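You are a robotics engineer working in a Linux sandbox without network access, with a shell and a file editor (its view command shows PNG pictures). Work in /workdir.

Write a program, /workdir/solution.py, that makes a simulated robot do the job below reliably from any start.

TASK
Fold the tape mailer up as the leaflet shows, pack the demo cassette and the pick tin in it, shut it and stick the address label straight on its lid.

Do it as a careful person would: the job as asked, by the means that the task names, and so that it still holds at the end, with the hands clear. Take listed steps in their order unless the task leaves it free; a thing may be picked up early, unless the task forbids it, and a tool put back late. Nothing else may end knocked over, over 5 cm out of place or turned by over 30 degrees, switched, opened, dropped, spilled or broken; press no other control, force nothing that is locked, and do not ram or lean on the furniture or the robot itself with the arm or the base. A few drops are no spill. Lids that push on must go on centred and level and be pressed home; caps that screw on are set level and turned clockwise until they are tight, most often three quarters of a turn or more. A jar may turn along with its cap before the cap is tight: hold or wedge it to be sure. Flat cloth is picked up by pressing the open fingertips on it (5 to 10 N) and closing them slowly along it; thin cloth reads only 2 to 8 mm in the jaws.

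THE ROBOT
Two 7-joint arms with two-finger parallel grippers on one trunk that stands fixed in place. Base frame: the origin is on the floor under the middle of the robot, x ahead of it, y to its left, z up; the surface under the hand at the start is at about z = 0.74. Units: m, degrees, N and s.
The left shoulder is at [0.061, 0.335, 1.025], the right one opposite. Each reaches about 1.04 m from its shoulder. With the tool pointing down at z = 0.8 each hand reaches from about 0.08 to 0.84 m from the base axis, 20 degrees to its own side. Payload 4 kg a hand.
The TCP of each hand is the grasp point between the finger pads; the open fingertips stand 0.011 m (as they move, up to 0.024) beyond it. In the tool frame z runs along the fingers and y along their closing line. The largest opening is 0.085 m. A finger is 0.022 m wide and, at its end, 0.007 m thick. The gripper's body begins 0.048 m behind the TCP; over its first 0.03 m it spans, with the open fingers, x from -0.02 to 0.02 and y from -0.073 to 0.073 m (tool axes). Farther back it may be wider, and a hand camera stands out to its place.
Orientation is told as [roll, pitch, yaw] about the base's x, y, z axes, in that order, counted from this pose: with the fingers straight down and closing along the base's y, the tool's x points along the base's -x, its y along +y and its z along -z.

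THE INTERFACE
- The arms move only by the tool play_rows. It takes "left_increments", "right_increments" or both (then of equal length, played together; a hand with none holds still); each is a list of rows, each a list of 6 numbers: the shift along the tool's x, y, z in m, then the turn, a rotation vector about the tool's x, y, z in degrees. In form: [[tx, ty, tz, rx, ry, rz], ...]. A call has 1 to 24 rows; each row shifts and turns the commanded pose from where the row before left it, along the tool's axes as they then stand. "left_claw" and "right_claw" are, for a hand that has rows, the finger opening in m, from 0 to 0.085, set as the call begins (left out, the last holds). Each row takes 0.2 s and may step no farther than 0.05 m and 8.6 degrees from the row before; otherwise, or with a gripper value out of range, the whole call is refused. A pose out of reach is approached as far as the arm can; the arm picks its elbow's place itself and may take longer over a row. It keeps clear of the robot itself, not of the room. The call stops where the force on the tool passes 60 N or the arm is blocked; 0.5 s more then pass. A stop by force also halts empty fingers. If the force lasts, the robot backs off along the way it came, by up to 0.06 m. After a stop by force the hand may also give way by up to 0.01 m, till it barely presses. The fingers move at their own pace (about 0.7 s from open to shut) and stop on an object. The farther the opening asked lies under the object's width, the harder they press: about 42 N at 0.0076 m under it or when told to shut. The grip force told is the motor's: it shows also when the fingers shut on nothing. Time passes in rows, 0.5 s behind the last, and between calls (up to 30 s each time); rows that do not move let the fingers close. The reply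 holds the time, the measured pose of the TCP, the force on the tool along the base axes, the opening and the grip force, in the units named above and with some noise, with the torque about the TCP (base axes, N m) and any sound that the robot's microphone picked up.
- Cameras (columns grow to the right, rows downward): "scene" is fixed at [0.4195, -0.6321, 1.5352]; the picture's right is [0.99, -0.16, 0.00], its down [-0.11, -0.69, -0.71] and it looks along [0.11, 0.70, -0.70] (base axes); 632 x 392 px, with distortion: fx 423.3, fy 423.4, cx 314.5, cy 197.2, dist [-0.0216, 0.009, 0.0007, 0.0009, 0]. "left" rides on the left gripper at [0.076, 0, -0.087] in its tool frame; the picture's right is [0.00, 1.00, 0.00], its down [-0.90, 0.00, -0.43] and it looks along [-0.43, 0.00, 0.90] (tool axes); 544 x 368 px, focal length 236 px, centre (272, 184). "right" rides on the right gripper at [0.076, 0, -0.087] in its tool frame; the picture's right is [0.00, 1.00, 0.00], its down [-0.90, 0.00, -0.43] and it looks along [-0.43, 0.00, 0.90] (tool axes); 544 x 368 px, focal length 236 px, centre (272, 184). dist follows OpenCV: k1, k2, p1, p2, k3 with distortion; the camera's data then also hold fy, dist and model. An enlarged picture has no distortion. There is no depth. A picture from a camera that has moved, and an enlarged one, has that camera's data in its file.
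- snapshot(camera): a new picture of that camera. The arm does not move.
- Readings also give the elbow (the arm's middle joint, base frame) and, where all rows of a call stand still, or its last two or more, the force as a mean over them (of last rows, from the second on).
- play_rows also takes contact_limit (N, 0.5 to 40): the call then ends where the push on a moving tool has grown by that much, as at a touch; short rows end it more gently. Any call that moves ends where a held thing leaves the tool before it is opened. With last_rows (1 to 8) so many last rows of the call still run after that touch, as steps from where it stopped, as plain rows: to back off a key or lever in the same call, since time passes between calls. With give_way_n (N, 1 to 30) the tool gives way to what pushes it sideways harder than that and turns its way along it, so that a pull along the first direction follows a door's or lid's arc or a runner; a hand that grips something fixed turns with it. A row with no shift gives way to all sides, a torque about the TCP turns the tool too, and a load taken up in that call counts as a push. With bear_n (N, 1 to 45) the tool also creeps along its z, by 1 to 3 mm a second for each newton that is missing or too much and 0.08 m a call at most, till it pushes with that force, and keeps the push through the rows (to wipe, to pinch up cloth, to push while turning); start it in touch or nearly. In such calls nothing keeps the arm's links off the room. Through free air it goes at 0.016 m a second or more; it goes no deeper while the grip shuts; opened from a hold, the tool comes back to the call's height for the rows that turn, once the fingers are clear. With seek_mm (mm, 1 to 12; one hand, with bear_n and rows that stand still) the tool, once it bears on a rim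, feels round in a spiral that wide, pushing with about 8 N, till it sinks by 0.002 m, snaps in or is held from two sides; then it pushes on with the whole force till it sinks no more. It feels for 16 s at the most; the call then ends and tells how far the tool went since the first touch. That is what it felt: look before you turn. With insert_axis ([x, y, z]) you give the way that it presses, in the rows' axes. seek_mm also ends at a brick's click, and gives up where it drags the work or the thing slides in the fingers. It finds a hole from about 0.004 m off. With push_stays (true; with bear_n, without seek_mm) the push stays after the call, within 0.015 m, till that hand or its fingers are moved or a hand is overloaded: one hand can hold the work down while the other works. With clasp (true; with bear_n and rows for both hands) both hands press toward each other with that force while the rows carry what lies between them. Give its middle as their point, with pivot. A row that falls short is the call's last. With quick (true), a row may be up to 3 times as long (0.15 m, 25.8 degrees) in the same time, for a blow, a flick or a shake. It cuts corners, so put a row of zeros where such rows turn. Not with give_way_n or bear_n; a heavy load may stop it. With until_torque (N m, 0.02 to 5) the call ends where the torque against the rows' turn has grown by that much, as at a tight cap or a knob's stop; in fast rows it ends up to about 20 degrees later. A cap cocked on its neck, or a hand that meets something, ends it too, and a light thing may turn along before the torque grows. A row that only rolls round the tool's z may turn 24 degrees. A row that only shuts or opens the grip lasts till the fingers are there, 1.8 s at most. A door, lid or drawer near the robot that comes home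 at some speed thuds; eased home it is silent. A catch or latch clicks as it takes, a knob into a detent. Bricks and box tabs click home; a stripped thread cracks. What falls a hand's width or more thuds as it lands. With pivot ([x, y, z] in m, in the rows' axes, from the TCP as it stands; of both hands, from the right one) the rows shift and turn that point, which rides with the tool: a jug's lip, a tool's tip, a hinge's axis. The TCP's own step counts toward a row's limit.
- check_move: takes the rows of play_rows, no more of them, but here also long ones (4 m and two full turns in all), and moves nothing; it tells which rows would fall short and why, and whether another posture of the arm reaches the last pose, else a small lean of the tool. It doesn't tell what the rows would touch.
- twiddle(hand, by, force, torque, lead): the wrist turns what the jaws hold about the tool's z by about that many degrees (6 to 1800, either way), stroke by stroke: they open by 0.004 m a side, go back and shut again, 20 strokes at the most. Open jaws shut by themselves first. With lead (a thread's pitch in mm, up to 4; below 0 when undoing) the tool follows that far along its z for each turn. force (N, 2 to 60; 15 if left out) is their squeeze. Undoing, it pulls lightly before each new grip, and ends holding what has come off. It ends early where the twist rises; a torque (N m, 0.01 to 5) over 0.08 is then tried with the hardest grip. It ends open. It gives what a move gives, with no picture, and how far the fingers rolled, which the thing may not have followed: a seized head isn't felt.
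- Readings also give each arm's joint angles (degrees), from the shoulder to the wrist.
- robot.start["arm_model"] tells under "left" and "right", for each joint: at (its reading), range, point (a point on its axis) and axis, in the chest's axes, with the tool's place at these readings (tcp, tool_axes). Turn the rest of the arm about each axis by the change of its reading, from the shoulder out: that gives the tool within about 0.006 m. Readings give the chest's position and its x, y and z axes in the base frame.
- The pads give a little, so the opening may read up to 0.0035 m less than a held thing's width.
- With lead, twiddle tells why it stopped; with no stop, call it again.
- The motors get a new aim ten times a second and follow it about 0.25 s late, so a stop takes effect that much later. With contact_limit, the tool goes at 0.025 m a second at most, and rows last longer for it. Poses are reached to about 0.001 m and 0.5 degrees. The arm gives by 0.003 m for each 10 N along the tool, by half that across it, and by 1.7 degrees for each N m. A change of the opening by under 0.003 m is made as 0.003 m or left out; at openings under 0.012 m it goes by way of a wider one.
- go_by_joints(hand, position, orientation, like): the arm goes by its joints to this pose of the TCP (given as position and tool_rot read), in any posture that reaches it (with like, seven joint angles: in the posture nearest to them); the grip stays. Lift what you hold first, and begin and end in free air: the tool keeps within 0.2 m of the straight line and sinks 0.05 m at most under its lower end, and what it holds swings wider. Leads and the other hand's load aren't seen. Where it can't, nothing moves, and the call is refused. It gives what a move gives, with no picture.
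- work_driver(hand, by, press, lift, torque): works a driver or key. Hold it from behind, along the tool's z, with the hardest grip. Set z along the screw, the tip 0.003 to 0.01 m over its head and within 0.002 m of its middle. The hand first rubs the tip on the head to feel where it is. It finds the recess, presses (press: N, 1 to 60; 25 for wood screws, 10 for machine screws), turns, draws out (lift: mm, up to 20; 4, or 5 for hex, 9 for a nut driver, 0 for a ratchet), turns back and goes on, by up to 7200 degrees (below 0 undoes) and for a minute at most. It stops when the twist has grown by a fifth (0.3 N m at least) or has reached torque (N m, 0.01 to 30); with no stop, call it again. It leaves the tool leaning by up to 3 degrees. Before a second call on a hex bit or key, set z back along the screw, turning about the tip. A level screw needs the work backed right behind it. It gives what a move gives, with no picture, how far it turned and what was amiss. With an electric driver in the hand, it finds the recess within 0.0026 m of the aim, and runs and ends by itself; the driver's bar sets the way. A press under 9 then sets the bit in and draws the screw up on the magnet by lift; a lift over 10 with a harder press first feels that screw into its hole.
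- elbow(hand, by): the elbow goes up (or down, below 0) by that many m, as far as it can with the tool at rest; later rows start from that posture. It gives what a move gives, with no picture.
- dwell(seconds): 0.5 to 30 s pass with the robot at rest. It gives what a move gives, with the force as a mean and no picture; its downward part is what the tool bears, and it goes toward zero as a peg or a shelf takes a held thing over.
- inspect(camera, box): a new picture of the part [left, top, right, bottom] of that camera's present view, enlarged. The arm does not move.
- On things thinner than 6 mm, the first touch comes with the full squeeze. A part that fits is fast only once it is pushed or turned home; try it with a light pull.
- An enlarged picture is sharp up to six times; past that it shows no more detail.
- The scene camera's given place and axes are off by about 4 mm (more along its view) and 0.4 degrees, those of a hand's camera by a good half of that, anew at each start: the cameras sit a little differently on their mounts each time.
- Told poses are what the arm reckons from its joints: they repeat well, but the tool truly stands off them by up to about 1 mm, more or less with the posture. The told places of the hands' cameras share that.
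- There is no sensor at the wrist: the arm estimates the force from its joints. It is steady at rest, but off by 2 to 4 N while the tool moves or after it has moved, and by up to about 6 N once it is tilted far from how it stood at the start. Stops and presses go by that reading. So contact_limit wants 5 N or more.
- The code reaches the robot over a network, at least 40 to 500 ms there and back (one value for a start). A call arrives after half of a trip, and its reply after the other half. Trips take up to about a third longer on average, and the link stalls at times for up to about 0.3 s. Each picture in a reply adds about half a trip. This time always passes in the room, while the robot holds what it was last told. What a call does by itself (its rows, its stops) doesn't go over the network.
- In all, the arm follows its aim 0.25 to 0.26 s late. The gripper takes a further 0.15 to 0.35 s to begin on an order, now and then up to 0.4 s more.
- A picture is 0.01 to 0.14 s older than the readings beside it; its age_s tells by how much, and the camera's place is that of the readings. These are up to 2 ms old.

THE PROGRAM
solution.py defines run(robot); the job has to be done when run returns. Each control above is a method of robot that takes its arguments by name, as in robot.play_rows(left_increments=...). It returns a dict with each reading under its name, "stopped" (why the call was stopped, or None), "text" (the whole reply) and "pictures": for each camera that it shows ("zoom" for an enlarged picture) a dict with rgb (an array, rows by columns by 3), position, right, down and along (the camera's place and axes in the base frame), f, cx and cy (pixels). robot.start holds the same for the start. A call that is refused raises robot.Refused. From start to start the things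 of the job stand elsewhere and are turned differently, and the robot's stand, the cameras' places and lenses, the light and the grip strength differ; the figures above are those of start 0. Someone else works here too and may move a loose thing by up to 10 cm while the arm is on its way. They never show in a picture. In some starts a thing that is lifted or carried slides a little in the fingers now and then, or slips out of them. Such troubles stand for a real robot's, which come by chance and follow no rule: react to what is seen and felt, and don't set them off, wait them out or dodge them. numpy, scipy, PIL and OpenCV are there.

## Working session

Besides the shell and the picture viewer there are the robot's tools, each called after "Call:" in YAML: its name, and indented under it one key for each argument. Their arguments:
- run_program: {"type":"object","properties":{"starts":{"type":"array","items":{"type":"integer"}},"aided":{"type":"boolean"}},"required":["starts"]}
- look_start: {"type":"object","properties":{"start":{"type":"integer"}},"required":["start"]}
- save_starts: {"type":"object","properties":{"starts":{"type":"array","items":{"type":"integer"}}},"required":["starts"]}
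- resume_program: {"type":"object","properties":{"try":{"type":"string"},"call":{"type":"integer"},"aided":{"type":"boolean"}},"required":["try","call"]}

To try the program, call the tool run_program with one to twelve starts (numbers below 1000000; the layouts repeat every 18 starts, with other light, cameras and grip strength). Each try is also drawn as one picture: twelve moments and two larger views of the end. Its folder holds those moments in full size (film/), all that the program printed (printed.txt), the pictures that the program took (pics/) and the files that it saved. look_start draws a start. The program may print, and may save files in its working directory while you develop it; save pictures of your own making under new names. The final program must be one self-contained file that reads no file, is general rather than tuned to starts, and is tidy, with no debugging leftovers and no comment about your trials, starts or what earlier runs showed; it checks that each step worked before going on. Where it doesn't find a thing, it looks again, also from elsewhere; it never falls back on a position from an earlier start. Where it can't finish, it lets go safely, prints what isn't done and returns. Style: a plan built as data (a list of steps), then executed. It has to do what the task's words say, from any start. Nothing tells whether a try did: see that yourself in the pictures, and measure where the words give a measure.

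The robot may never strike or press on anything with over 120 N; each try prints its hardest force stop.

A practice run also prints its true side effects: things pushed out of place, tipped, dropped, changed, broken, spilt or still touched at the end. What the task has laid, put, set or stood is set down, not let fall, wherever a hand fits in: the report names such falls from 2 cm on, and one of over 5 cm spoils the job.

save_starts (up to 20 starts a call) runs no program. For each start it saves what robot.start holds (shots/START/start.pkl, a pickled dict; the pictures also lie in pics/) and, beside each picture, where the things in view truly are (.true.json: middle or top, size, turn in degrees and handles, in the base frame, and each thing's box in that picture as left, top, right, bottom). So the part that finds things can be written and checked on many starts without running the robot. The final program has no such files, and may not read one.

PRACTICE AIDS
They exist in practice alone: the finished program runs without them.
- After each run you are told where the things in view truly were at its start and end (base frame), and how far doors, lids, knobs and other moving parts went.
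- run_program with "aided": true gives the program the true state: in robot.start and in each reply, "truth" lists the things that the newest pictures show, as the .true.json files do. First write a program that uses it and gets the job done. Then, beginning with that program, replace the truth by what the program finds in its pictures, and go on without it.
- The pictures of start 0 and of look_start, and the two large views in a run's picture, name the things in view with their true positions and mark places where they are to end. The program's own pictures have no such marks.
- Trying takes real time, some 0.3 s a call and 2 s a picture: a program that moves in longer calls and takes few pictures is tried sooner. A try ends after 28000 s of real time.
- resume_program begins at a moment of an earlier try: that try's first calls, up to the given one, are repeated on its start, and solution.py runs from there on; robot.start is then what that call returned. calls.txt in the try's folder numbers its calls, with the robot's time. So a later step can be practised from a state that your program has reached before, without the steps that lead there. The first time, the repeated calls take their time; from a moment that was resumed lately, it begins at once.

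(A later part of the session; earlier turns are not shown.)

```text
truly, parts that move: tape mailer right front ear turns from 90 (shut) to 0 (open) degrees: -0 at the start, -27.8 to 149.7 on the way, 89.4 at the end; tape mailer right outer wall turns from 90 (shut) to 0 (open) degrees: -0 at the start, -0.2 to 90.7 on the way, 89.6 at the end; tape mailer right wall top turns from 90 (shut) to 0 (open) degrees: -0 at the start, -0 to 85.5 on the way, 80.3 at the end; tape mailer front wall turns from 90 (shut) to 0 (open) degrees: 0 at the start, 0 to 146.3 on the way, 89.2 at the end; tape mailer right inner wall turns from 90 (shut) to 0 (open) degrees: -0 at the start, -0 to 130.4 on the way, 98.8 at the end; tape mailer right back ear turns from 90 (shut) to 0 (open) degrees: 0 at the start, -21.3 to 154.2 on the way, 89.4 at the end; tape mailer left front ear turns from 90 (shut) to 0 (open) degrees: -0 at the start, -27.8 to 154.9 on the way, 89.4 at the end; tape mailer back wall turns from 90 (shut) to 0 (open) degrees: -0 at the start, -0.1 to 145.8 on the way, 91.3 at the end
The mailer is folded, packed, shut and labelled.

start 48: the program ran to its end; ended at 755 s after 434 calls; force stops 0; side effects: none; picture: runs/092_start48/film.png
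truly, at the start (base frame, m): tape mailer middle [0.462, 0.031, 0.741], turned -149.0 degrees; demo cassette middle [0.48, 0.243, 0.786], turned 166.0 degrees; tape mailer inside top [0.464, 0.027, 0.743], turned -149.0 degrees; pick tin middle [0.496, 0.312, 0.76], turned 166.0 degrees; address label middle [0.378, -0.294, 0.816], turned -87.0 degrees; tape mailer right lid wing middle [0.462, -0.147, 0.741], turned to 0.0 degrees (shut 90.0, open 0.0); tape mailer right back ear middle [0.414, -0.086, 0.741], turned to 0.0 degrees (shut 90.0, open 0.0); order board middle [0.487, 0.273, 0.751], turned 166.0 degrees; label feeder middle [0.433, -0.291, 0.777], turned -87.0 degrees; tape mailer lid middle [0.54, -0.099, 0.741], turned to -0.0 degrees (shut 90.0, open 0.0); tape mailer back wall middle [0.502, -0.035, 0.741], turned to -0.0 degrees (shut 90.0, open 0.0); tape mailer right outer wall middle [0.367, -0.027, 0.741], turned to -0.0 degrees (shut 90.0, open 0.0); tape mailer right wall top middle [0.34, -0.043, 0.741], turned to -0.0 degrees (shut 90.0, open 0.0); tape mailer tuck flap middle [0.577, -0.16, 0.741], turned to -0.0 degrees (shut 90.0, open 0.0); tape mailer right inner wall middle [0.315, -0.058, 0.741], turned to -0.0 degrees (shut 90.0, open 0.0); tape mailer left front ear middle [0.51, 0.147, 0.741], turned to -0.0 degrees (shut 90.0, open 0.0)
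truly, at the end (base frame, m): address label middle [0.58, -0.03, 0.796], turned -91.0 degrees; tape mailer right wall top middle [0.58, 0.031, 0.797], turned to 76.7 degrees (shut 90.0, open 0.0); tape mailer left wall top middle [0.583, -0.129, 0.797], turned to 88.3 degrees (shut 90.0, open 0.0); tape mailer left lid wing middle [0.581, -0.122, 0.774], turned to 88.9 degrees (shut 90.0, open 0.0); tape mailer left outer wall middle [0.583, -0.133, 0.769], turned to 89.5 degrees (shut 90.0, open 0.0); tape mailer right lid wing middle [0.579, 0.023, 0.774], turned to 88.9 degrees (shut 90.0, open 0.0); tape mailer right outer wall middle [0.58, 0.034, 0.769], turned to 89.6 degrees (shut 90.0, open 0.0); tape mailer right inner wall middle [0.58, 0.027, 0.771], turned to 102.4 degrees (shut 90.0, open 0.0); tape mailer left inner wall middle [0.583, -0.126, 0.77], turned to 91.0 degrees (shut 90.0, open 0.0); tape mailer lid middle [0.581, -0.049, 0.794], turned to 91.5 degrees (shut 90.0, open 0.0); label feeder middle [0.433, -0.291, 0.777], turned -87.0 degrees; tape mailer back wall middle [0.533, -0.05, 0.769], turned to 91.3 degrees (shut 90.0, open 0.0); tape mailer tuck flap middle [0.628, -0.048, 0.768], turned to 88.0 degrees (shut 90.0, open 0.0); tape mailer front wall middle [0.631, -0.048, 0.769], turned to 89.2 degrees (shut 90.0, open 0.0); order board middle [0.487, 0.273, 0.751], turned 166.0 degrees; mailer leaflet middle [0.841, -0.063, 0.873], turned -99.0 degrees
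truly, parts that move: tape mailer right lid wing turns from 90 (shut) to 0 (open) degrees: 0 at the start, 0 to 150 on the way, 88.9 at the end; tape mailer right back ear turns from 90 (shut) to 0 (open) degrees: 0 at the start, -25 to 153.1 on the way, 89.4 at the end; tape mailer lid turns from 90 (shut) to 0 (open) degrees: -0 at the start, -3.8 to 91.5 on the way, 91.5 at the end; tape mailer back wall turns from 90 (shut) to 0 (open) degrees: -0 at the start, -0 to 147.1 on the way, 91.3 at the end; tape mailer right outer wall turns from 90 (shut) to 0 (open) degrees: -0 at the start, -0.2 to 90.7 on the way, 89.6 at the end; tape mailer right wall top turns from 90 (shut) to 0 (open) degrees: -0 at the start, -0 to 83.4 on the way, 76.7 at the end; tape mailer tuck flap turns from 90 (shut) to 0 (open) degrees: -0 at the start, -0 to 115.4 on the way, 88 at the end; tape mailer right inner wall turns from 90 (shut) to 0 (open) degrees: -0 at the start, -0 to 130.6 on the way, 102.4 at the end
The mailer is folded, packed, shut and labelled.

start 50: the program ran to its end; ended at 695 s after 412 calls; force stops 0; side effects: none; picture: runs/092_start50/film.png
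truly, at the start (base frame, m): tape mailer middle [0.546, -0.026, 0.741], turned -103.0 degrees; demo cassette middle [0.598, 0.282, 0.786], turned -115.0 degrees; tape mailer inside top [0.549, -0.027, 0.743], turned -103.0 degrees; pick tin middle [0.535, 0.311, 0.76], turned -115.0 degrees; address label middle [0.517, -0.324, 0.816], turned -104.0 degrees; label feeder middle [0.571, -0.337, 0.777], turned -104.0 degrees; order board middle [0.571, 0.294, 0.751], turned -115.0 degrees; tape mailer right inner wall middle [0.507, -0.193, 0.741], turned to -0.0 degrees (shut 90.0, open 0.0); tape mailer left inner wall middle [0.584, 0.141, 0.741], turned to -0.0 degrees (shut 90.0, open 0.0); tape mailer right wall top middle [0.514, -0.164, 0.741], turned to -0.0 degrees (shut 90.0, open 0.0); tape mailer left front ear middle [0.495, 0.089, 0.741], turned to -0.0 degrees (shut 90.0, open 0.0); tape mailer left wall top middle [0.578, 0.112, 0.741], turned to -0.0 degrees (shut 90.0, open 0.0); tape mailer right outer wall middle [0.521, -0.134, 0.741], turned to -0.0 degrees (shut 90.0, open 0.0); tape mailer left outer wall middle [0.571, 0.082, 0.741], turned to -0.0 degrees (shut 90.0, open 0.0); tape mailer right front ear middle [0.45, -0.108, 0.741], turned to -0.0 degrees (shut 90.0, open 0.0); tape mailer right back ear middle [0.596, -0.141, 0.741], turned to 0.0 degrees (shut 90.0, open 0.0)
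truly, at the end (base frame, m): address label middle [0.47, -0.019, 0.796], turned -83.0 degrees; tape mailer right wall top middle [0.462, 0.041, 0.796], turned to 93.2 degrees (shut 90.0, open 0.0); tape mailer left wall top middle [0.484, -0.117, 0.797], turned to 85.1 degrees (shut 90.0, open 0.0); tape mailer right lid wing middle [0.462, 0.034, 0.774], turned to 88.9 degrees (shut 90.0, open 0.0); tape mailer right outer wall middle [0.462, 0.045, 0.769], turned to 89.5 degrees (shut 90.0, open 0.0); tape mailer left lid wing middle [0.482, -0.11, 0.774], turned to 88.9 degrees (shut 90.0, open 0.0); tape mailer left outer wall middle [0.485, -0.121, 0.769], turned to 89.5 degrees (shut 90.0, open 0.0); tape mailer right inner wall middle [0.463, 0.038, 0.769], turned to 86.0 degrees (shut 90.0, open 0.0); tape mailer left inner wall middle [0.484, -0.114, 0.77], turned to 94.1 degrees (shut 90.0, open 0.0); tape mailer lid middle [0.473, -0.038, 0.794], turned to 91.5 degrees (shut 90.0, open 0.0); label feeder middle [0.571, -0.337, 0.777], turned -104.0 degrees; tape mailer back wall middle [0.425, -0.045, 0.769], turned to 91.3 degrees (shut 90.0, open 0.0); tape mailer tuck flap middle [0.519, -0.032, 0.768], turned to 88.0 degrees (shut 90.0, open 0.0); tape mailer front wall middle [0.522, -0.031, 0.769], turned to 89.2 degrees (shut 90.0, open 0.0); order board middle [0.571, 0.294, 0.751], turned -115.0 degrees
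truly, parts that move: tape mailer right inner wall turns from 90 (shut) to 0 (open) degrees: -0 at the start, -0 to 137 on the way, 86 at the end; tape mailer left inner wall turns from 90 (shut) to 0 (open) degrees: -0 at the start, -0 to 138.2 on the way, 94.1 at the end; tape mailer right wall top turns from 90 (shut) to 0 (open) degrees: -0 at the start, -0 to 94.6 on the way, 93.2 at the end; tape mailer left front ear turns from 90 (shut) to 0 (open) degrees: -0 at the start, -25.1 to 152.7 on the way, 89.4 at the end; tape mailer left wall top turns from 90 (shut) to 0 (open) degrees: -0 at the start, -0 to 86.3 on the way, 85.1 at the end; tape mailer right outer wall turns from 90 (shut) to 0 (open) degrees: -0 at the start, -0.2 to 90.7 on the way, 89.5 at the end; tape mailer left outer wall turns from 90 (shut) to 0 (open) degrees: -0 at the start, -0.9 to 90.5 on the way, 89.5 at the end; tape mailer right front ear turns from 90 (shut) to 0 (open) degrees: -0 at the start, -25.1 to 149.8 on the way, 89.4 at the end
The mailer is folded, packed, shut and labelled.

start 51: the program ran to its end; ended at 677 s after 417 calls; force stops 0; side effects: none; picture: runs/092_start51/film.png
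truly, at the start (base frame, m): tape mailer middle [0.524, 0.007, 0.741], turned -16.0 degrees; demo cassette middle [0.5, 0.369, 0.786], turned 5.0 degrees; tape mailer inside top [0.525, 0.011, 0.743], turned -16.0 degrees; pick tin middle [0.505, 0.299, 0.76], turned 5.0 degrees; address label middle [0.479, -0.347, 0.816], turned -90.0 degrees; tape mailer left lid wing middle [0.478, 0.179, 0.741], turned to 0.0 degrees (shut 90.0, open 0.0); tape mailer tuck flap middle [0.586, 0.221, 0.741], turned to -0.0 degrees (shut 90.0, open 0.0); tape mailer lid middle [0.566, 0.153, 0.741], turned to -0.0 degrees (shut 90.0, open 0.0); order board middle [0.502, 0.339, 0.751], turned 5.0 degrees; tape mailer left back ear middle [0.448, 0.108, 0.741], turned to 0.0 degrees (shut 90.0, open 0.0); label feeder middle [0.534, -0.347, 0.777], turned -90.0 degrees; tape mailer back wall middle [0.545, 0.081, 0.741], turned to -0.0 degrees (shut 90.0, open 0.0); tape mailer right lid wing middle [0.654, 0.127, 0.741], turned to 0.0 degrees (shut 90.0, open 0.0); tape mailer front wall middle [0.503, -0.066, 0.741], turned to 0.0 degrees (shut 90.0, open 0.0); tape mailer right front ear middle [0.6, -0.093, 0.741], turned to -0.0 degrees (shut 90.0, open 0.0); tape mailer left outer wall middle [0.417, 0.038, 0.741], turned to -0.0 degrees (shut 90.0, open 0.0)
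truly, at the end (base frame, m): address label middle [0.488, 0.021, 0.796], turned -80.0 degrees; tape mailer left wall top middle [0.505, -0.078, 0.797], turned to 85.7 degrees (shut 90.0, open 0.0); tape mailer right wall top middle [0.478, 0.081, 0.797], turned to 84.9 degrees (shut 90.0, open 0.0); tape mailer left lid wing middle [0.503, -0.07, 0.774], turned to 88.9 degrees (shut 90.0, open 0.0); tape mailer left outer wall middle [0.506, -0.081, 0.769], turned to 89.5 degrees (shut 90.0, open 0.0); tape mailer right lid wing middle [0.478, 0.073, 0.774], turned to 88.9 degrees (shut 90.0, open 0.0); tape mailer right outer wall middle [0.477, 0.084, 0.769], turned to 89.5 degrees (shut 90.0, open 0.0); tape mailer left inner wall middle [0.504, -0.074, 0.77], turned to 93.5 degrees (shut 90.0, open 0.0); tape mailer right inner wall middle [0.479, 0.077, 0.77], turned to 94.4 degrees (shut 90.0, open 0.0); tape mailer lid middle [0.491, 0.001, 0.794], turned to 91.5 degrees (shut 90.0, open 0.0); tape mailer back wall middle [0.444, -0.007, 0.769], turned to 91.3 degrees (shut 90.0, open 0.0); tape mailer tuck flap middle [0.537, 0.009, 0.768], turned to 88.0 degrees (shut 90.0, open 0.0); tape mailer front wall middle [0.54, 0.01, 0.769], turned to 89.2 degrees (shut 90.0, open 0.0); label feeder middle [0.534, -0.347, 0.777], turned -90.0 degrees; order board middle [0.502, 0.339, 0.751], turned 5.0 degrees
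truly, parts that move: tape mailer left lid wing turns from 90 (shut) to 0 (open) degrees: 0 at the start, 0 to 149.1 on the way, 88.9 at the end; tape mailer tuck flap turns from 90 (shut) to 0 (open) degrees: -0 at the start, -0 to 114.4 on the way, 88 at the end; tape mailer lid turns from 90 (shut) to 0 (open) degrees: -0 at the start, -4.4 to 91.5 on the way, 91.5 at the end; tape mailer left back ear turns from 90 (shut) to 0 (open) degrees: 0 at the start, -23.1 to 162.6 on the way, 89.4 at the end; tape mailer back wall turns from 90 (shut) to 0 (open) degrees: -0 at the start, -0.1 to 146.5 on the way, 91.3 at the end; tape mailer right lid wing turns from 90 (shut) to 0 (open) degrees: 0 at the start, 0 to 150.3 on the way, 88.9 at the end; tape mailer front wall turns from 90 (shut) to 0 (open) degrees: 0 at the start, 0 to 145.7 on the way, 89.2 at the end; tape mailer right front ear turns from 90 (shut) to 0 (open) degrees: -0 at the start, -26.1 to 151.7 on the way, 89.4 at the end
The mailer is folded, packed, shut and labelled.

start 52: the program ran to its end; ended at 116 s after 80 calls; force stops 0; side effects: none; picture: runs/092_start52/film.png
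truly, at the start (base frame, m): tape mailer middle [0.485, 0.114, 0.741], turned -74.0 degrees; demo cassette middle [0.481, 0.403, 0.786], turned -78.0 degrees; tape mailer inside top [0.488, 0.115, 0.743], turned -74.0 degrees; pick tin middle [0.413, 0.388, 0.76], turned -78.0 degrees; address label middle [0.495, -0.24, 0.816], turned -123.0 degrees; tape mailer right front ear middle [0.439, -0.003, 0.741], turned to -0.0 degrees (shut 90.0, open 0.0); tape mailer right wall top middle [0.523, -0.022, 0.741], turned to -0.0 degrees (shut 90.0, open 0.0); tape mailer right inner wall middle [0.531, -0.051, 0.741], turned to -0.0 degrees (shut 90.0, open 0.0); tape mailer right outer wall middle [0.514, 0.007, 0.741], turned to -0.0 degrees (shut 90.0, open 0.0); tape mailer front wall middle [0.411, 0.094, 0.741], turned to 0.0 degrees (shut 90.0, open 0.0); tape mailer right back ear middle [0.584, 0.037, 0.741], turned to 0.0 degrees (shut 90.0, open 0.0); label feeder middle [0.541, -0.27, 0.777], turned -123.0 degrees; order board middle [0.452, 0.396, 0.751], turned -78.0 degrees; tape mailer back wall middle [0.558, 0.135, 0.741], turned to -0.0 degrees (shut 90.0, open 0.0); tape mailer left inner wall middle [0.438, 0.28, 0.741], turned to -0.0 degrees (shut 90.0, open 0.0); tape mailer right lid wing middle [0.655, 0.067, 0.741], turned to 0.0 degrees (shut 90.0, open 0.0)
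truly, at the end (base frame, m): tape mailer middle [0.542, 0.059, 0.742], turned -38.0 degrees; demo cassette middle [0.481, 0.403, 0.786], turned -78.0 degrees; tape mailer inside top [0.544, 0.062, 0.743], turned -38.0 degrees; pick tin middle [0.413, 0.388, 0.76], turned -78.0 degrees; address label middle [0.495, -0.24, 0.816], turned -123.0 degrees; tape mailer front wall middle [0.51, 0.018, 0.769], turned to 84.2 degrees (shut 90.0, open 0.0); label feeder middle [0.541, -0.27, 0.777], turned -123.0 degrees; tape mailer left front ear middle [0.428, 0.077, 0.768], turned to -11.6 degrees (shut 90.0, open 0.0); tape mailer right front ear middle [0.586, -0.048, 0.768], turned to -11.6 degrees (shut 90.0, open 0.0); tape mailer left outer wall middle [0.455, 0.128, 0.742], turned to 0.4 degrees (shut 90.0, open 0.0); tape mailer left wall top middle [0.43, 0.147, 0.742], turned to -0.0 degrees (shut 90.0, open 0.0); tape mailer back wall middle [0.589, 0.119, 0.741], turned to 0.4 degrees (shut 90.0, open 0.0); tape mailer left inner wall middle [0.407, 0.165, 0.742], turned to -0.0 degrees (shut 90.0, open 0.0); tape mailer left back ear middle [0.509, 0.18, 0.742], turned to 0.5 degrees (shut 90.0, open 0.0); tape mailer right back ear middle [0.667, 0.055, 0.742], turned to 0.1 degrees (shut 90.0, open 0.0); tape mailer left lid wing middle [0.564, 0.234, 0.742], turned to 0.4 degrees (shut 90.0, open 0.0)
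truly, parts that move: tape mailer right front ear turns from 90 (shut) to 0 (open) degrees: -0 at the start, -27.9 to -0 on the way, -11.6 at the end; tape mailer right wall top turns from 90 (shut) to 0 (open) degrees: -0 at the start, -0 to -0 on the way, -0 at the end; tape mailer right inner wall turns from 90 (shut) to 0 (open) degrees: -0 at the start, -0 to -0 on the way, -0 at the end; tape mailer right outer wall turns from 90 (shut) to 0 (open) degrees: -0 at the start, -0 to 0.3 on the way, 0 at the end; tape mailer front wall turns from 90 (shut) to 0 (open) degrees: 0 at the start, 0 to 146.9 on the way, 84.2 at the end; tape mailer right back ear turns from 90 (shut) to 0 (open) degrees: 0 at the start, 0 to 0.1 on the way, 0.1 at the end; tape mailer back wall turns from 90 (shut) to 0 (open) degrees: -0 at the start, -0 to 0.6 on the way, 0.4 at the end; tape mailer left inner wall turns from 90 (shut) to 0 (open) degrees: -0 at the start, -0 to -0 on the way, -0 at the end
lift the back wall: out of reach, approached as far as the arm can: row 1 (row 1: joint 1 at its end (1 is at the shoulder); short by 0.021 m and 7.0 degrees)
lift the back wall: out of reach, approached as far as the arm can: row 1 (row 1: joint 1 at its end (1 is at the shoulder); short by 0.043 m and 3.0 degrees)
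Gave up (out of reach, approached as far as the arm can: row 1 (row 1: joint 1 at its end (1 is at the shoulder); short by 0.028 m and 1.0 degrees)). Not done: lift the back wall; stand the back wall up; turn the left ears in; roll the left side over its ears; turn the right ears in; roll the right side over its ears; pack the cassette; pack the pick tin; turn the left wing in; turn the right wing in; bend the tuck flap; shut the lid; stick the label on

start 53: the program ran to its end; ended at 406 s after 257 calls; force stops 0; side effects: none; picture: runs/092_start53/film.png
truly, at the start (base frame, m): tape mailer middle [0.556, 0.011, 0.741], turned 23.0 degrees; demo cassette middle [0.615, 0.411, 0.786], turned -90.0 degrees; tape mailer inside top [0.555, 0.014, 0.743], turned 23.0 degrees; pick tin middle [0.545, 0.41, 0.76], turned -90.0 degrees; address label middle [0.57, -0.276, 0.816], turned -115.0 degrees; tape mailer tuck flap middle [0.468, 0.215, 0.741], turned to -0.0 degrees (shut 90.0, open 0.0); tape mailer left front ear middle [0.493, -0.098, 0.741], turned to -0.0 degrees (shut 90.0, open 0.0); tape mailer left wall top middle [0.426, -0.045, 0.741], turned to -0.0 degrees (shut 90.0, open 0.0); tape mailer left inner wall middle [0.398, -0.057, 0.741], turned to -0.0 degrees (shut 90.0, open 0.0); tape mailer left outer wall middle [0.454, -0.033, 0.741], turned to -0.0 degrees (shut 90.0, open 0.0); tape mailer lid middle [0.496, 0.15, 0.741], turned to -0.0 degrees (shut 90.0, open 0.0); tape mailer right lid wing middle [0.58, 0.186, 0.741], turned to 0.0 degrees (shut 90.0, open 0.0); tape mailer left lid wing middle [0.412, 0.114, 0.741], turned to 0.0 degrees (shut 90.0, open 0.0); tape mailer left back ear middle [0.434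, 0.04, 0.741], turned to 0.0 degrees (shut 90.0, open 0.0); tape mailer front wall middle [0.586, -0.059, 0.741], turned to 0.0 degrees (shut 90.0, open 0.0); order board middle [0.585, 0.41, 0.751], turned -90.0 degrees
truly, at the end (base frame, m): tape mailer middle [0.498, 0.071, 0.741], turned 74.0 degrees; demo cassette middle [0.615, 0.411, 0.786], turned -90.0 degrees; tape mailer inside top [0.494, 0.072, 0.743], turned 74.0 degrees; pick tin middle [0.545, 0.41, 0.76], turned -90.0 degrees; address label middle [0.57, -0.276, 0.816], turned -115.0 degrees; tape mailer right wall top middle [0.52, 0.148, 0.797], turned to 89.7 degrees (shut 90.0, open 0.0); tape mailer right lid wing middle [0.473, 0.173, 0.844], turned to 1.4 degrees (shut 90.0, open 0.0); tape mailer right front ear middle [0.547, 0.14, 0.768], turned to 89.4 degrees (shut 90.0, open 0.0); tape mailer right outer wall middle [0.521, 0.151, 0.769], turned to 89.5 degrees (shut 90.0, open 0.0); tape mailer right inner wall middle [0.519, 0.145, 0.77], turned to 89.5 degrees (shut 90.0, open 0.0); tape mailer left lid wing middle [0.423, -0.003, 0.844], turned to 0.2 degrees (shut 90.0, open 0.0); tape mailer tuck flap middle [0.454, 0.084, 0.914], turned to 22.4 degrees (shut 90.0, open 0.0); tape mailer lid middle [0.448, 0.085, 0.844], turned to -1.3 degrees (shut 90.0, open 0.0); tape mailer front wall middle [0.545, 0.058, 0.769], turned to 88.8 degrees (shut 90.0, open 0.0); tape mailer back wall middle [0.45, 0.085, 0.769], turned to 88.9 degrees (shut 90.0, open 0.0); tape mailer left back ear middle [0.449, 0.005, 0.768], turned to 99.0 degrees (shut 90.0, open 0.0)
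truly, parts that move: tape mailer tuck flap turns from 90 (shut) to 0 (open) degrees: -0 at the start, -0 to 79.2 on the way, 22.4 at the end; tape mailer left front ear turns from 90 (shut) to 0 (open) degrees: -0 at the start, -20.2 to 154.1 on the way, 88.3 at the end; tape mailer left wall top turns from 90 (shut) to 0 (open) degrees: -0 at the start, -0 to -0 on the way, -0 at the end; tape mailer left inner wall turns from 90 (shut) to 0 (open) degrees: -0 at the start, -0 to -0 on the way, -0 at the end; tape mailer left outer wall turns from 90 (shut) to 0 (open) degrees: -0 at the start, -0 to 1 on the way, 0.4 at the end; tape mailer lid turns from 90 (shut) to 0 (open) degrees: -0 at the start, -1.7 to 4.3 on the way, -1.3 at the end; tape mailer right lid wing turns from 90 (shut) to 0 (open) degrees: 0 at the start, 0 to 1.5 on the way, 1.4 at the end; tape mailer left lid wing turns from 90 (shut) to 0 (open) degrees: 0 at the start, 0 to 0.2 on the way, 0.2 at the end
roll the right side over its ears: out of reach, approached as far as the arm can: row 1 (row 1: joint 1 at its end (1 is at the shoulder); short by 0.032 m and 4.0 degrees)
Gave up (out of reach, approached as far as the arm can: row 1 (row 1: joint 1 at its end (1 is at the shoulder); short by 0.026 m and 0.0 degrees)). Not done: roll the right side over its ears; pack the cassette; pack the pick tin; turn the left wing in; turn the right wing in; bend the tuck flap; shut the lid; stick the label on

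start 54: the program ran to its end; ended at 630 s after 424 calls; force stops 0; side effects: none; picture: runs/092_start54/film.png
truly, at the start (base frame, m): tape mailer middle [0.487, 0.148, 0.741], turned -158.0 degrees; demo cassette middle [0.633, 0.389, 0.786], turned -42.0 degrees; tape mailer inside top [0.488, 0.145, 0.743], turned -158.0 degrees; pick tin middle [0.587, 0.337, 0.76], turned -42.0 degrees; address label middle [0.499, -0.251, 0.816], turned -122.0 degrees; tape mailer right lid wing middle [0.458, -0.027, 0.741], turned to 0.0 degrees (shut 90.0, open 0.0); tape mailer right back ear middle [0.421, 0.041, 0.741], turned to 0.0 degrees (shut 90.0, open 0.0); tape mailer right inner wall middle [0.327, 0.084, 0.741], turned to -0.0 degrees (shut 90.0, open 0.0); tape mailer right wall top middle [0.355, 0.095, 0.741], turned to -0.0 degrees (shut 90.0, open 0.0); tape mailer right outer wall middle [0.384, 0.107, 0.741], turned to -0.0 degrees (shut 90.0, open 0.0); tape mailer lid middle [0.543, 0.008, 0.741], turned to -0.0 degrees (shut 90.0, open 0.0); tape mailer back wall middle [0.515, 0.077, 0.741], turned to -0.0 degrees (shut 90.0, open 0.0); order board middle [0.613, 0.367, 0.751], turned -42.0 degrees; tape mailer tuck flap middle [0.57, -0.058, 0.741], turned to -0.0 degrees (shut 90.0, open 0.0); tape mailer right front ear middle [0.365, 0.18, 0.741], turned to -0.0 degrees (shut 90.0, open 0.0); tape mailer left front ear middle [0.552, 0.256, 0.741], turned to -0.0 degrees (shut 90.0, open 0.0)
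truly, at the end (base frame, m): address label middle [0.504, 0.067, 0.796], turned -74.0 degrees; tape mailer right wall top middle [0.487, 0.126, 0.797], turned to 85.4 degrees (shut 90.0, open 0.0); tape mailer left wall top middle [0.533, -0.028, 0.797], turned to 80.6 degrees (shut 90.0, open 0.0); tape mailer right lid wing middle [0.488, 0.118, 0.774], turned to 88.9 degrees (shut 90.0, open 0.0); tape mailer right outer wall middle [0.486, 0.129, 0.769], turned to 89.5 degrees (shut 90.0, open 0.0); tape mailer left lid wing middle [0.53, -0.02, 0.774], turned to 88.9 degrees (shut 90.0, open 0.0); tape mailer left outer wall middle [0.534, -0.031, 0.769], turned to 89.6 degrees (shut 90.0, open 0.0); tape mailer right inner wall middle [0.488, 0.122, 0.77], turned to 93.9 degrees (shut 90.0, open 0.0); tape mailer left inner wall middle [0.532, -0.024, 0.771], turned to 98.5 degrees (shut 90.0, open 0.0); tape mailer lid middle [0.51, 0.049, 0.794], turned to 91.5 degrees (shut 90.0, open 0.0); label feeder middle [0.545, -0.28, 0.777], turned -122.0 degrees; tape mailer back wall middle [0.464, 0.035, 0.769], turned to 91.3 degrees (shut 90.0, open 0.0); tape mailer tuck flap middle [0.554, 0.063, 0.768], turned to 88.0 degrees (shut 90.0, open 0.0); tape mailer front wall middle [0.557, 0.064, 0.769], turned to 89.2 degrees (shut 90.0, open 0.0); order board middle [0.613, 0.367, 0.751], turned -42.0 degrees
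truly, parts that move: tape mailer right lid wing turns from 90 (shut) to 0 (open) degrees: 0 at the start, 0 to 149.3 on the way, 88.9 at the end; tape mailer right back ear turns from 90 (shut) to 0 (open) degrees: 0 at the start, -25.5 to 152.8 on the way, 89.4 at the end; tape mailer right inner wall turns from 90 (shut) to 0 (open) degrees: -0 at the start, -0 to 134.2 on the way, 93.9 at the end; tape mailer right wall top turns from 90 (shut) to 0 (open) degrees: -0 at the start, -0 to 93 on the way, 85.4 at the end; tape mailer right outer wall turns from 90 (shut) to 0 (open) degrees: -0 at the start, -0.2 to 90.5 on the way, 89.5 at the end; tape mailer lid turns from 90 (shut) to 0 (open) degrees: -0 at the start, -4.4 to 91.5 on the way, 91.5 at the end; tape mailer back wall turns from 90 (shut) to 0 (open) degrees: -0 at the start, -0 to 147.2 on the way, 91.3 at the end; tape mailer tuck flap turns from 90 (shut) to 0 (open) degrees: -0 at the start, -0 to 112.9 on the way, 88 at the end
The mailer is folded, packed, shut and labelled.

start 57: the program ran to its end; ended at 688 s after 406 calls; force stops 0; side effects: none; picture: runs/092_start57/film.png
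truly, at the start (base frame, m): tape mailer middle [0.459, -0.061, 0.741], turned -2.0 degrees; demo cassette middle [0.539, 0.252, 0.786], turned 178.0 degrees; tape mailer inside top [0.459, -0.057, 0.743], turned -2.0 degrees; pick tin middle [0.541, 0.322, 0.76], turned 178.0 degrees; address label middle [0.496, -0.426, 0.816], turned -84.0 degrees; tape mailer tuck flap middle [0.466, 0.161, 0.741], turned to -0.0 degrees (shut 90.0, open 0.0); tape mailer right lid wing middle [0.555, 0.088, 0.741], turned to 0.0 degrees (shut 90.0, open 0.0); tape mailer lid middle [0.464, 0.09, 0.741], turned to -0.0 degrees (shut 90.0, open 0.0); order board middle [0.54, 0.282, 0.751], turned 178.0 degrees; tape mailer back wall middle [0.461, 0.015, 0.741], turned to -0.0 degrees (shut 90.0, open 0.0); tape mailer right back ear middle [0.562, 0.011, 0.741], turned to 0.0 degrees (shut 90.0, open 0.0); tape mailer left lid wing middle [0.372, 0.093, 0.741], turned to 0.0 degrees (shut 90.0, open 0.0); tape mailer front wall middle [0.456, -0.137, 0.741], turned to 0.0 degrees (shut 90.0, open 0.0); tape mailer right front ear middle [0.557, -0.139, 0.741], turned to -0.0 degrees (shut 90.0, open 0.0); label feeder middle [0.551, -0.42, 0.777], turned -84.0 degrees; tape mailer left back ear middle [0.36, 0.017, 0.741], turned to 0.0 degrees (shut 90.0, open 0.0)
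truly, at the end (base frame, m): address label middle [0.494, -0.07, 0.796], turned -82.0 degrees; tape mailer right wall top middle [0.485, -0.008, 0.796], turned to 90.8 degrees (shut 90.0, open 0.0); tape mailer left wall top middle [0.508, -0.167, 0.797], turned to 85.5 degrees (shut 90.0, open 0.0); tape mailer right lid wing middle [0.485, -0.016, 0.774], turned to 88.9 degrees (shut 90.0, open 0.0); tape mailer right outer wall middle [0.485, -0.005, 0.769], turned to 89.5 degrees (shut 90.0, open 0.0); tape mailer right inner wall middle [0.486, -0.012, 0.77], turned to 88.4 degrees (shut 90.0, open 0.0); tape mailer left lid wing middle [0.506, -0.159, 0.774], turned to 88.9 degrees (shut 90.0, open 0.0); tape mailer left outer wall middle [0.509, -0.17, 0.769], turned to 89.5 degrees (shut 90.0, open 0.0); tape mailer left inner wall middle [0.508, -0.163, 0.77], turned to 93.7 degrees (shut 90.0, open 0.0); tape mailer lid middle [0.496, -0.088, 0.794], turned to 91.5 degrees (shut 90.0, open 0.0); tape mailer back wall middle [0.449, -0.095, 0.769], turned to 91.3 degrees (shut 90.0, open 0.0); label feeder middle [0.551, -0.42, 0.777], turned -84.0 degrees; tape mailer tuck flap middle [0.543, -0.081, 0.768], turned to 88.0 degrees (shut 90.0, open 0.0); tape mailer front wall middle [0.546, -0.08, 0.769], turned to 89.2 degrees (shut 90.0, open 0.0); order board middle [0.54, 0.282, 0.751], turned 178.0 degrees; mailer leaflet middle [0.869, 0.003, 0.873], turned -101.0 degrees
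truly, parts that move: tape mailer tuck flap turns from 90 (shut) to 0 (open) degrees: -0 at the start, -0 to 115.6 on the way, 88 at the end; tape mailer right lid wing turns from 90 (shut) to 0 (open) degrees: 0 at the start, 0 to 150.7 on the way, 88.9 at the end; tape mailer lid turns from 90 (shut) to 0 (open) degrees: -0 at the start, -4.7 to 91.5 on the way, 91.5 at the end; tape mailer back wall turns from 90 (shut) to 0 (open) degrees: -0 at the start, -0.1 to 147.1 on the way, 91.3 at the end; tape mailer right back ear turns from 90 (shut) to 0 (open) degrees: 0 at the start, -24.7 to 154.3 on the way, 89.4 at the end; tape mailer left lid wing turns from 90 (shut) to 0 (open) degrees: 0 at the start, 0 to 148.9 on the way, 88.9 at the end; tape mailer front wall turns from 90 (shut) to 0 (open) degrees: 0 at the start, 0 to 145.1 on the way, 89.2 at the end; tape mailer right front ear turns from 90 (shut) to 0 (open) degrees: -0 at the start, -24.4 to 151.2 on the way, 89.4 at the end
The mailer is folded, packed, shut and labelled.

start 60: the program ran to its end; ended at 688 s after 435 calls; force stops 0; side effects: post board was pushed out of place; picture: runs/092_start60/film.png
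truly, at the start (base frame, m): tape mailer middle [0.624, 0.094, 0.742], turned -90.0 degrees; demo cassette middle [0.581, 0.36, 0.786], turned -95.0 degrees; tape mailer inside top [0.628, 0.094, 0.743], turned -90.0 degrees; pick tin middle [0.512, 0.366, 0.76], turned -95.0 degrees; address label middle [0.582, -0.218, 0.816], turned -81.0 degrees; order board middle [0.552, 0.363, 0.752], turned -95.0 degrees; tape mailer left inner wall middle [0.625, 0.266, 0.742], turned to 0.0 degrees (shut 90.0, open 0.0); tape mailer left front ear middle [0.549, 0.196, 0.742], turned to -0.0 degrees (shut 90.0, open 0.0); tape mailer left wall top middle [0.625, 0.236, 0.742], turned to -0.0 degrees (shut 90.0, open 0.0); tape mailer left outer wall middle [0.625, 0.205, 0.742], turned to -0.0 degrees (shut 90.0, open 0.0); tape mailer right front ear middle [0.548, -0.006, 0.742], turned to 0.0 degrees (shut 90.0, open 0.0); tape mailer left back ear middle [0.7, 0.195, 0.742], turned to -0.0 degrees (shut 90.0, open 0.0); tape mailer front wall middle [0.547, 0.095, 0.742], turned to -0.0 degrees (shut 90.0, open 0.0); tape mailer right wall top middle [0.622, -0.048, 0.742], turned to -0.0 degrees (shut 90.0, open 0.0); tape mailer right inner wall middle [0.622, -0.078, 0.742], turned to 0.0 degrees (shut 90.0, open 0.0); tape mailer right outer wall middle [0.623, -0.017, 0.742], turned to -0.0 degrees (shut 90.0, open 0.0)
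truly, at the end (base frame, m): address label middle [0.501, 0.068, 0.796], turned -74.0 degrees; tape mailer left wall top middle [0.532, -0.028, 0.797], turned to 77.5 degrees (shut 90.0, open 0.0); tape mailer right wall top middle [0.485, 0.126, 0.797], turned to 79.7 degrees (shut 90.0, open 0.0); tape mailer left lid wing middle [0.528, -0.02, 0.774], turned to 88.9 degrees (shut 90.0, open 0.0); tape mailer right lid wing middle [0.486, 0.118, 0.774], turned to 88.9 degrees (shut 90.0, open 0.0); tape mailer left outer wall middle [0.533, -0.031, 0.769], turned to 89.6 degrees (shut 90.0, open 0.0); tape mailer right outer wall middle [0.484, 0.129, 0.769], turned to 89.6 degrees (shut 90.0, open 0.0); tape mailer left inner wall middle [0.531, -0.024, 0.771], turned to 101.6 degrees (shut 90.0, open 0.0); tape mailer right inner wall middle [0.486, 0.122, 0.771], turned to 99.4 degrees (shut 90.0, open 0.0); label feeder middle [0.636, -0.209, 0.777], turned -81.0 degrees; tape mailer lid middle [0.508, 0.049, 0.794], turned to 91.5 degrees (shut 90.0, open 0.0); tape mailer back wall middle [0.462, 0.035, 0.769], turned to 91.3 degrees (shut 90.0, open 0.0); tape mailer tuck flap middle [0.553, 0.063, 0.768], turned to 88.0 degrees (shut 90.0, open 0.0); tape mailer front wall middle [0.556, 0.064, 0.769], turned to 89.2 degrees (shut 90.0, open 0.0); order board middle [0.489, 0.365, 0.751], turned -141.0 degrees
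truly, parts that move: tape mailer left inner wall turns from 90 (shut) to 0 (open) degrees: 0 at the start, 0 to 138.1 on the way, 101.6 at the end; tape mailer left front ear turns from 90 (shut) to 0 (open) degrees: -0 at the start, -26 to 162.1 on the way, 89.4 at the end; tape mailer left wall top turns from 90 (shut) to 0 (open) degrees: -0 at the start, -0.1 to 80.3 on the way, 77.5 at the end; tape mailer left outer wall turns from 90 (shut) to 0 (open) degrees: -0 at the start, -0.6 to 90.5 on the way, 89.6 at the end; tape mailer right front ear turns from 90 (shut) to 0 (open) degrees: 0 at the start, -26 to 152.8 on the way, 89.4 at the end; tape mailer left back ear turns from 90 (shut) to 0 (open) degrees: -0 at the start, -25.5 to 162.5 on the way, 89.4 at the end; tape mailer front wall turns from 90 (shut) to 0 (open) degrees: -0 at the start, -0 to 145.7 on the way, 89.2 at the end; tape mailer right wall top turns from 90 (shut) to 0 (open) degrees: -0 at the start, -0 to 82.5 on the way, 79.7 at the end
The mailer is folded, packed, shut and labelled.

start 61: the program ran to its end; ended at 125 s after 69 calls; force stops 0; side effects: none; picture: runs/092_start61/film.png
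truly, at the start (base frame, m): tape mailer middle [0.492, 0.166, 0.742], turned -120.0 degrees; demo cassette middle [0.459, 0.407, 0.786], turned 100.0 degrees; tape mailer inside top [0.495, 0.164, 0.743], turned -120.0 degrees; pick tin middle [0.528, 0.419, 0.76], turned 100.0 degrees; address label middle [0.499, -0.192, 0.816], turned -114.0 degrees; tape mailer right inner wall middle [0.406, 0.017, 0.742], turned to -0.0 degrees (shut 90.0, open 0.0); tape mailer right wall top middle [0.421, 0.043, 0.742], turned to -0.0 degrees (shut 90.0, open 0.0); tape mailer right outer wall middle [0.436, 0.069, 0.742], turned to -0.0 degrees (shut 90.0, open 0.0); order board middle [0.488, 0.412, 0.752], turned 100.0 degrees; tape mailer right front ear middle [0.376, 0.116, 0.742], turned to 0.0 degrees (shut 90.0, open 0.0); tape mailer right back ear middle [0.506, 0.04, 0.742], turned to -0.0 degrees (shut 90.0, open 0.0); tape mailer left front ear middle [0.478, 0.291, 0.742], turned to -0.0 degrees (shut 90.0, open 0.0); tape mailer left inner wall middle [0.578, 0.314, 0.742], turned to -0.0 degrees (shut 90.0, open 0.0); tape mailer left wall top middle [0.563, 0.288, 0.742], turned to -0.0 degrees (shut 90.0, open 0.0); tape mailer left outer wall middle [0.548, 0.262, 0.742], turned to -0.0 degrees (shut 90.0, open 0.0); tape mailer right lid wing middle [0.577, 0.01, 0.742], turned to -0.0 degrees (shut 90.0, open 0.0)
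truly, at the end (base frame, m): tape mailer middle [0.617, 0.086, 0.742], turned 106.0 degrees; demo cassette middle [0.459, 0.407, 0.786], turned 99.0 degrees; tape mailer inside top [0.614, 0.084, 0.743], turned 106.0 degrees; pick tin middle [0.528, 0.419, 0.76], turned 99.0 degrees; address label middle [0.499, -0.192, 0.816], turned -114.0 degrees; tape mailer front wall middle [0.667, 0.1, 0.769], turned to 84.4 degrees (shut 90.0, open 0.0); tape mailer right front ear middle [0.643, 0.198, 0.767], turned to -11.6 degrees (shut 90.0, open 0.0); mailer leaflet middle [0.86, 0.178, 0.873], turned -76.0 degrees; tape mailer left front ear middle [0.699, 0.004, 0.767], turned to -11.6 degrees (shut 90.0, open 0.0); tape mailer right outer wall middle [0.586, 0.192, 0.742], turned to 0.1 degrees (shut 90.0, open 0.0); tape mailer right wall top middle [0.578, 0.222, 0.742], turned to -0.0 degrees (shut 90.0, open 0.0); tape mailer back wall middle [0.544, 0.064, 0.741], turned to 0.1 degrees (shut 90.0, open 0.0); tape mailer right inner wall middle [0.569, 0.25, 0.742], turned to -0.0 degrees (shut 90.0, open 0.0); tape mailer left outer wall middle [0.649, -0.021, 0.742], turned to 0.4 degrees (shut 90.0, open 0.0); tape mailer right back ear middle [0.517, 0.162, 0.742], turned to 0.1 degrees (shut 90.0, open 0.0); tape mailer left wall top middle [0.657, -0.051, 0.742], turned to -0.0 degrees (shut 90.0, open 0.0)
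truly, parts that move: tape mailer right inner wall turns from 90 (shut) to 0 (open) degrees: -0 at the start, -0 to -0 on the way, -0 at the end; tape mailer right wall top turns from 90 (shut) to 0 (open) degrees: -0 at the start, -0 to -0 on the way, -0 at the end; tape mailer right outer wall turns from 90 (shut) to 0 (open) degrees: -0 at the start, -0 to 0.1 on the way, 0.1 at the end; tape mailer right front ear turns from 90 (shut) to 0 (open) degrees: 0 at the start, -27.9 to 0 on the way, -11.6 at the end; tape mailer right back ear turns from 90 (shut) to 0 (open) degrees: -0 at the start, -0 to 0.1 on the way, 0.1 at the end; tape mailer left front ear turns from 90 (shut) to 0 (open) degrees: -0 at the start, -27.9 to -0 on the way, -11.6 at the end; tape mailer left inner wall turns from 90 (shut) to 0 (open) degrees: -0 at the start, -0 to -0 on the way, -0 at the end; tape mailer left wall top turns from 90 (shut) to 0 (open) degrees: -0 at the start, -0.1 to -0 on the way, -0 at the end
lift the back wall: out of reach, approached as far as the arm can: row 9 (row 9: joint 1 at its end (1 is at the shoulder); short by 0.039 m and 0.0 degrees)
Gave up (out of reach, approached as far as the arm can: row 1 (row 1: joint 1 at its end (1 is at the shoulder); short by 0.02 m and 0.0 degrees)). Not done: lift the back wall; stand the back wall up; turn the left ears in; roll the left side over its ears; turn the right ears in; roll the right side over its ears; pack the cassette; pack the pick tin; turn the left wing in; turn the right wing in; bend the tuck flap; shut the lid; stick the label on
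```

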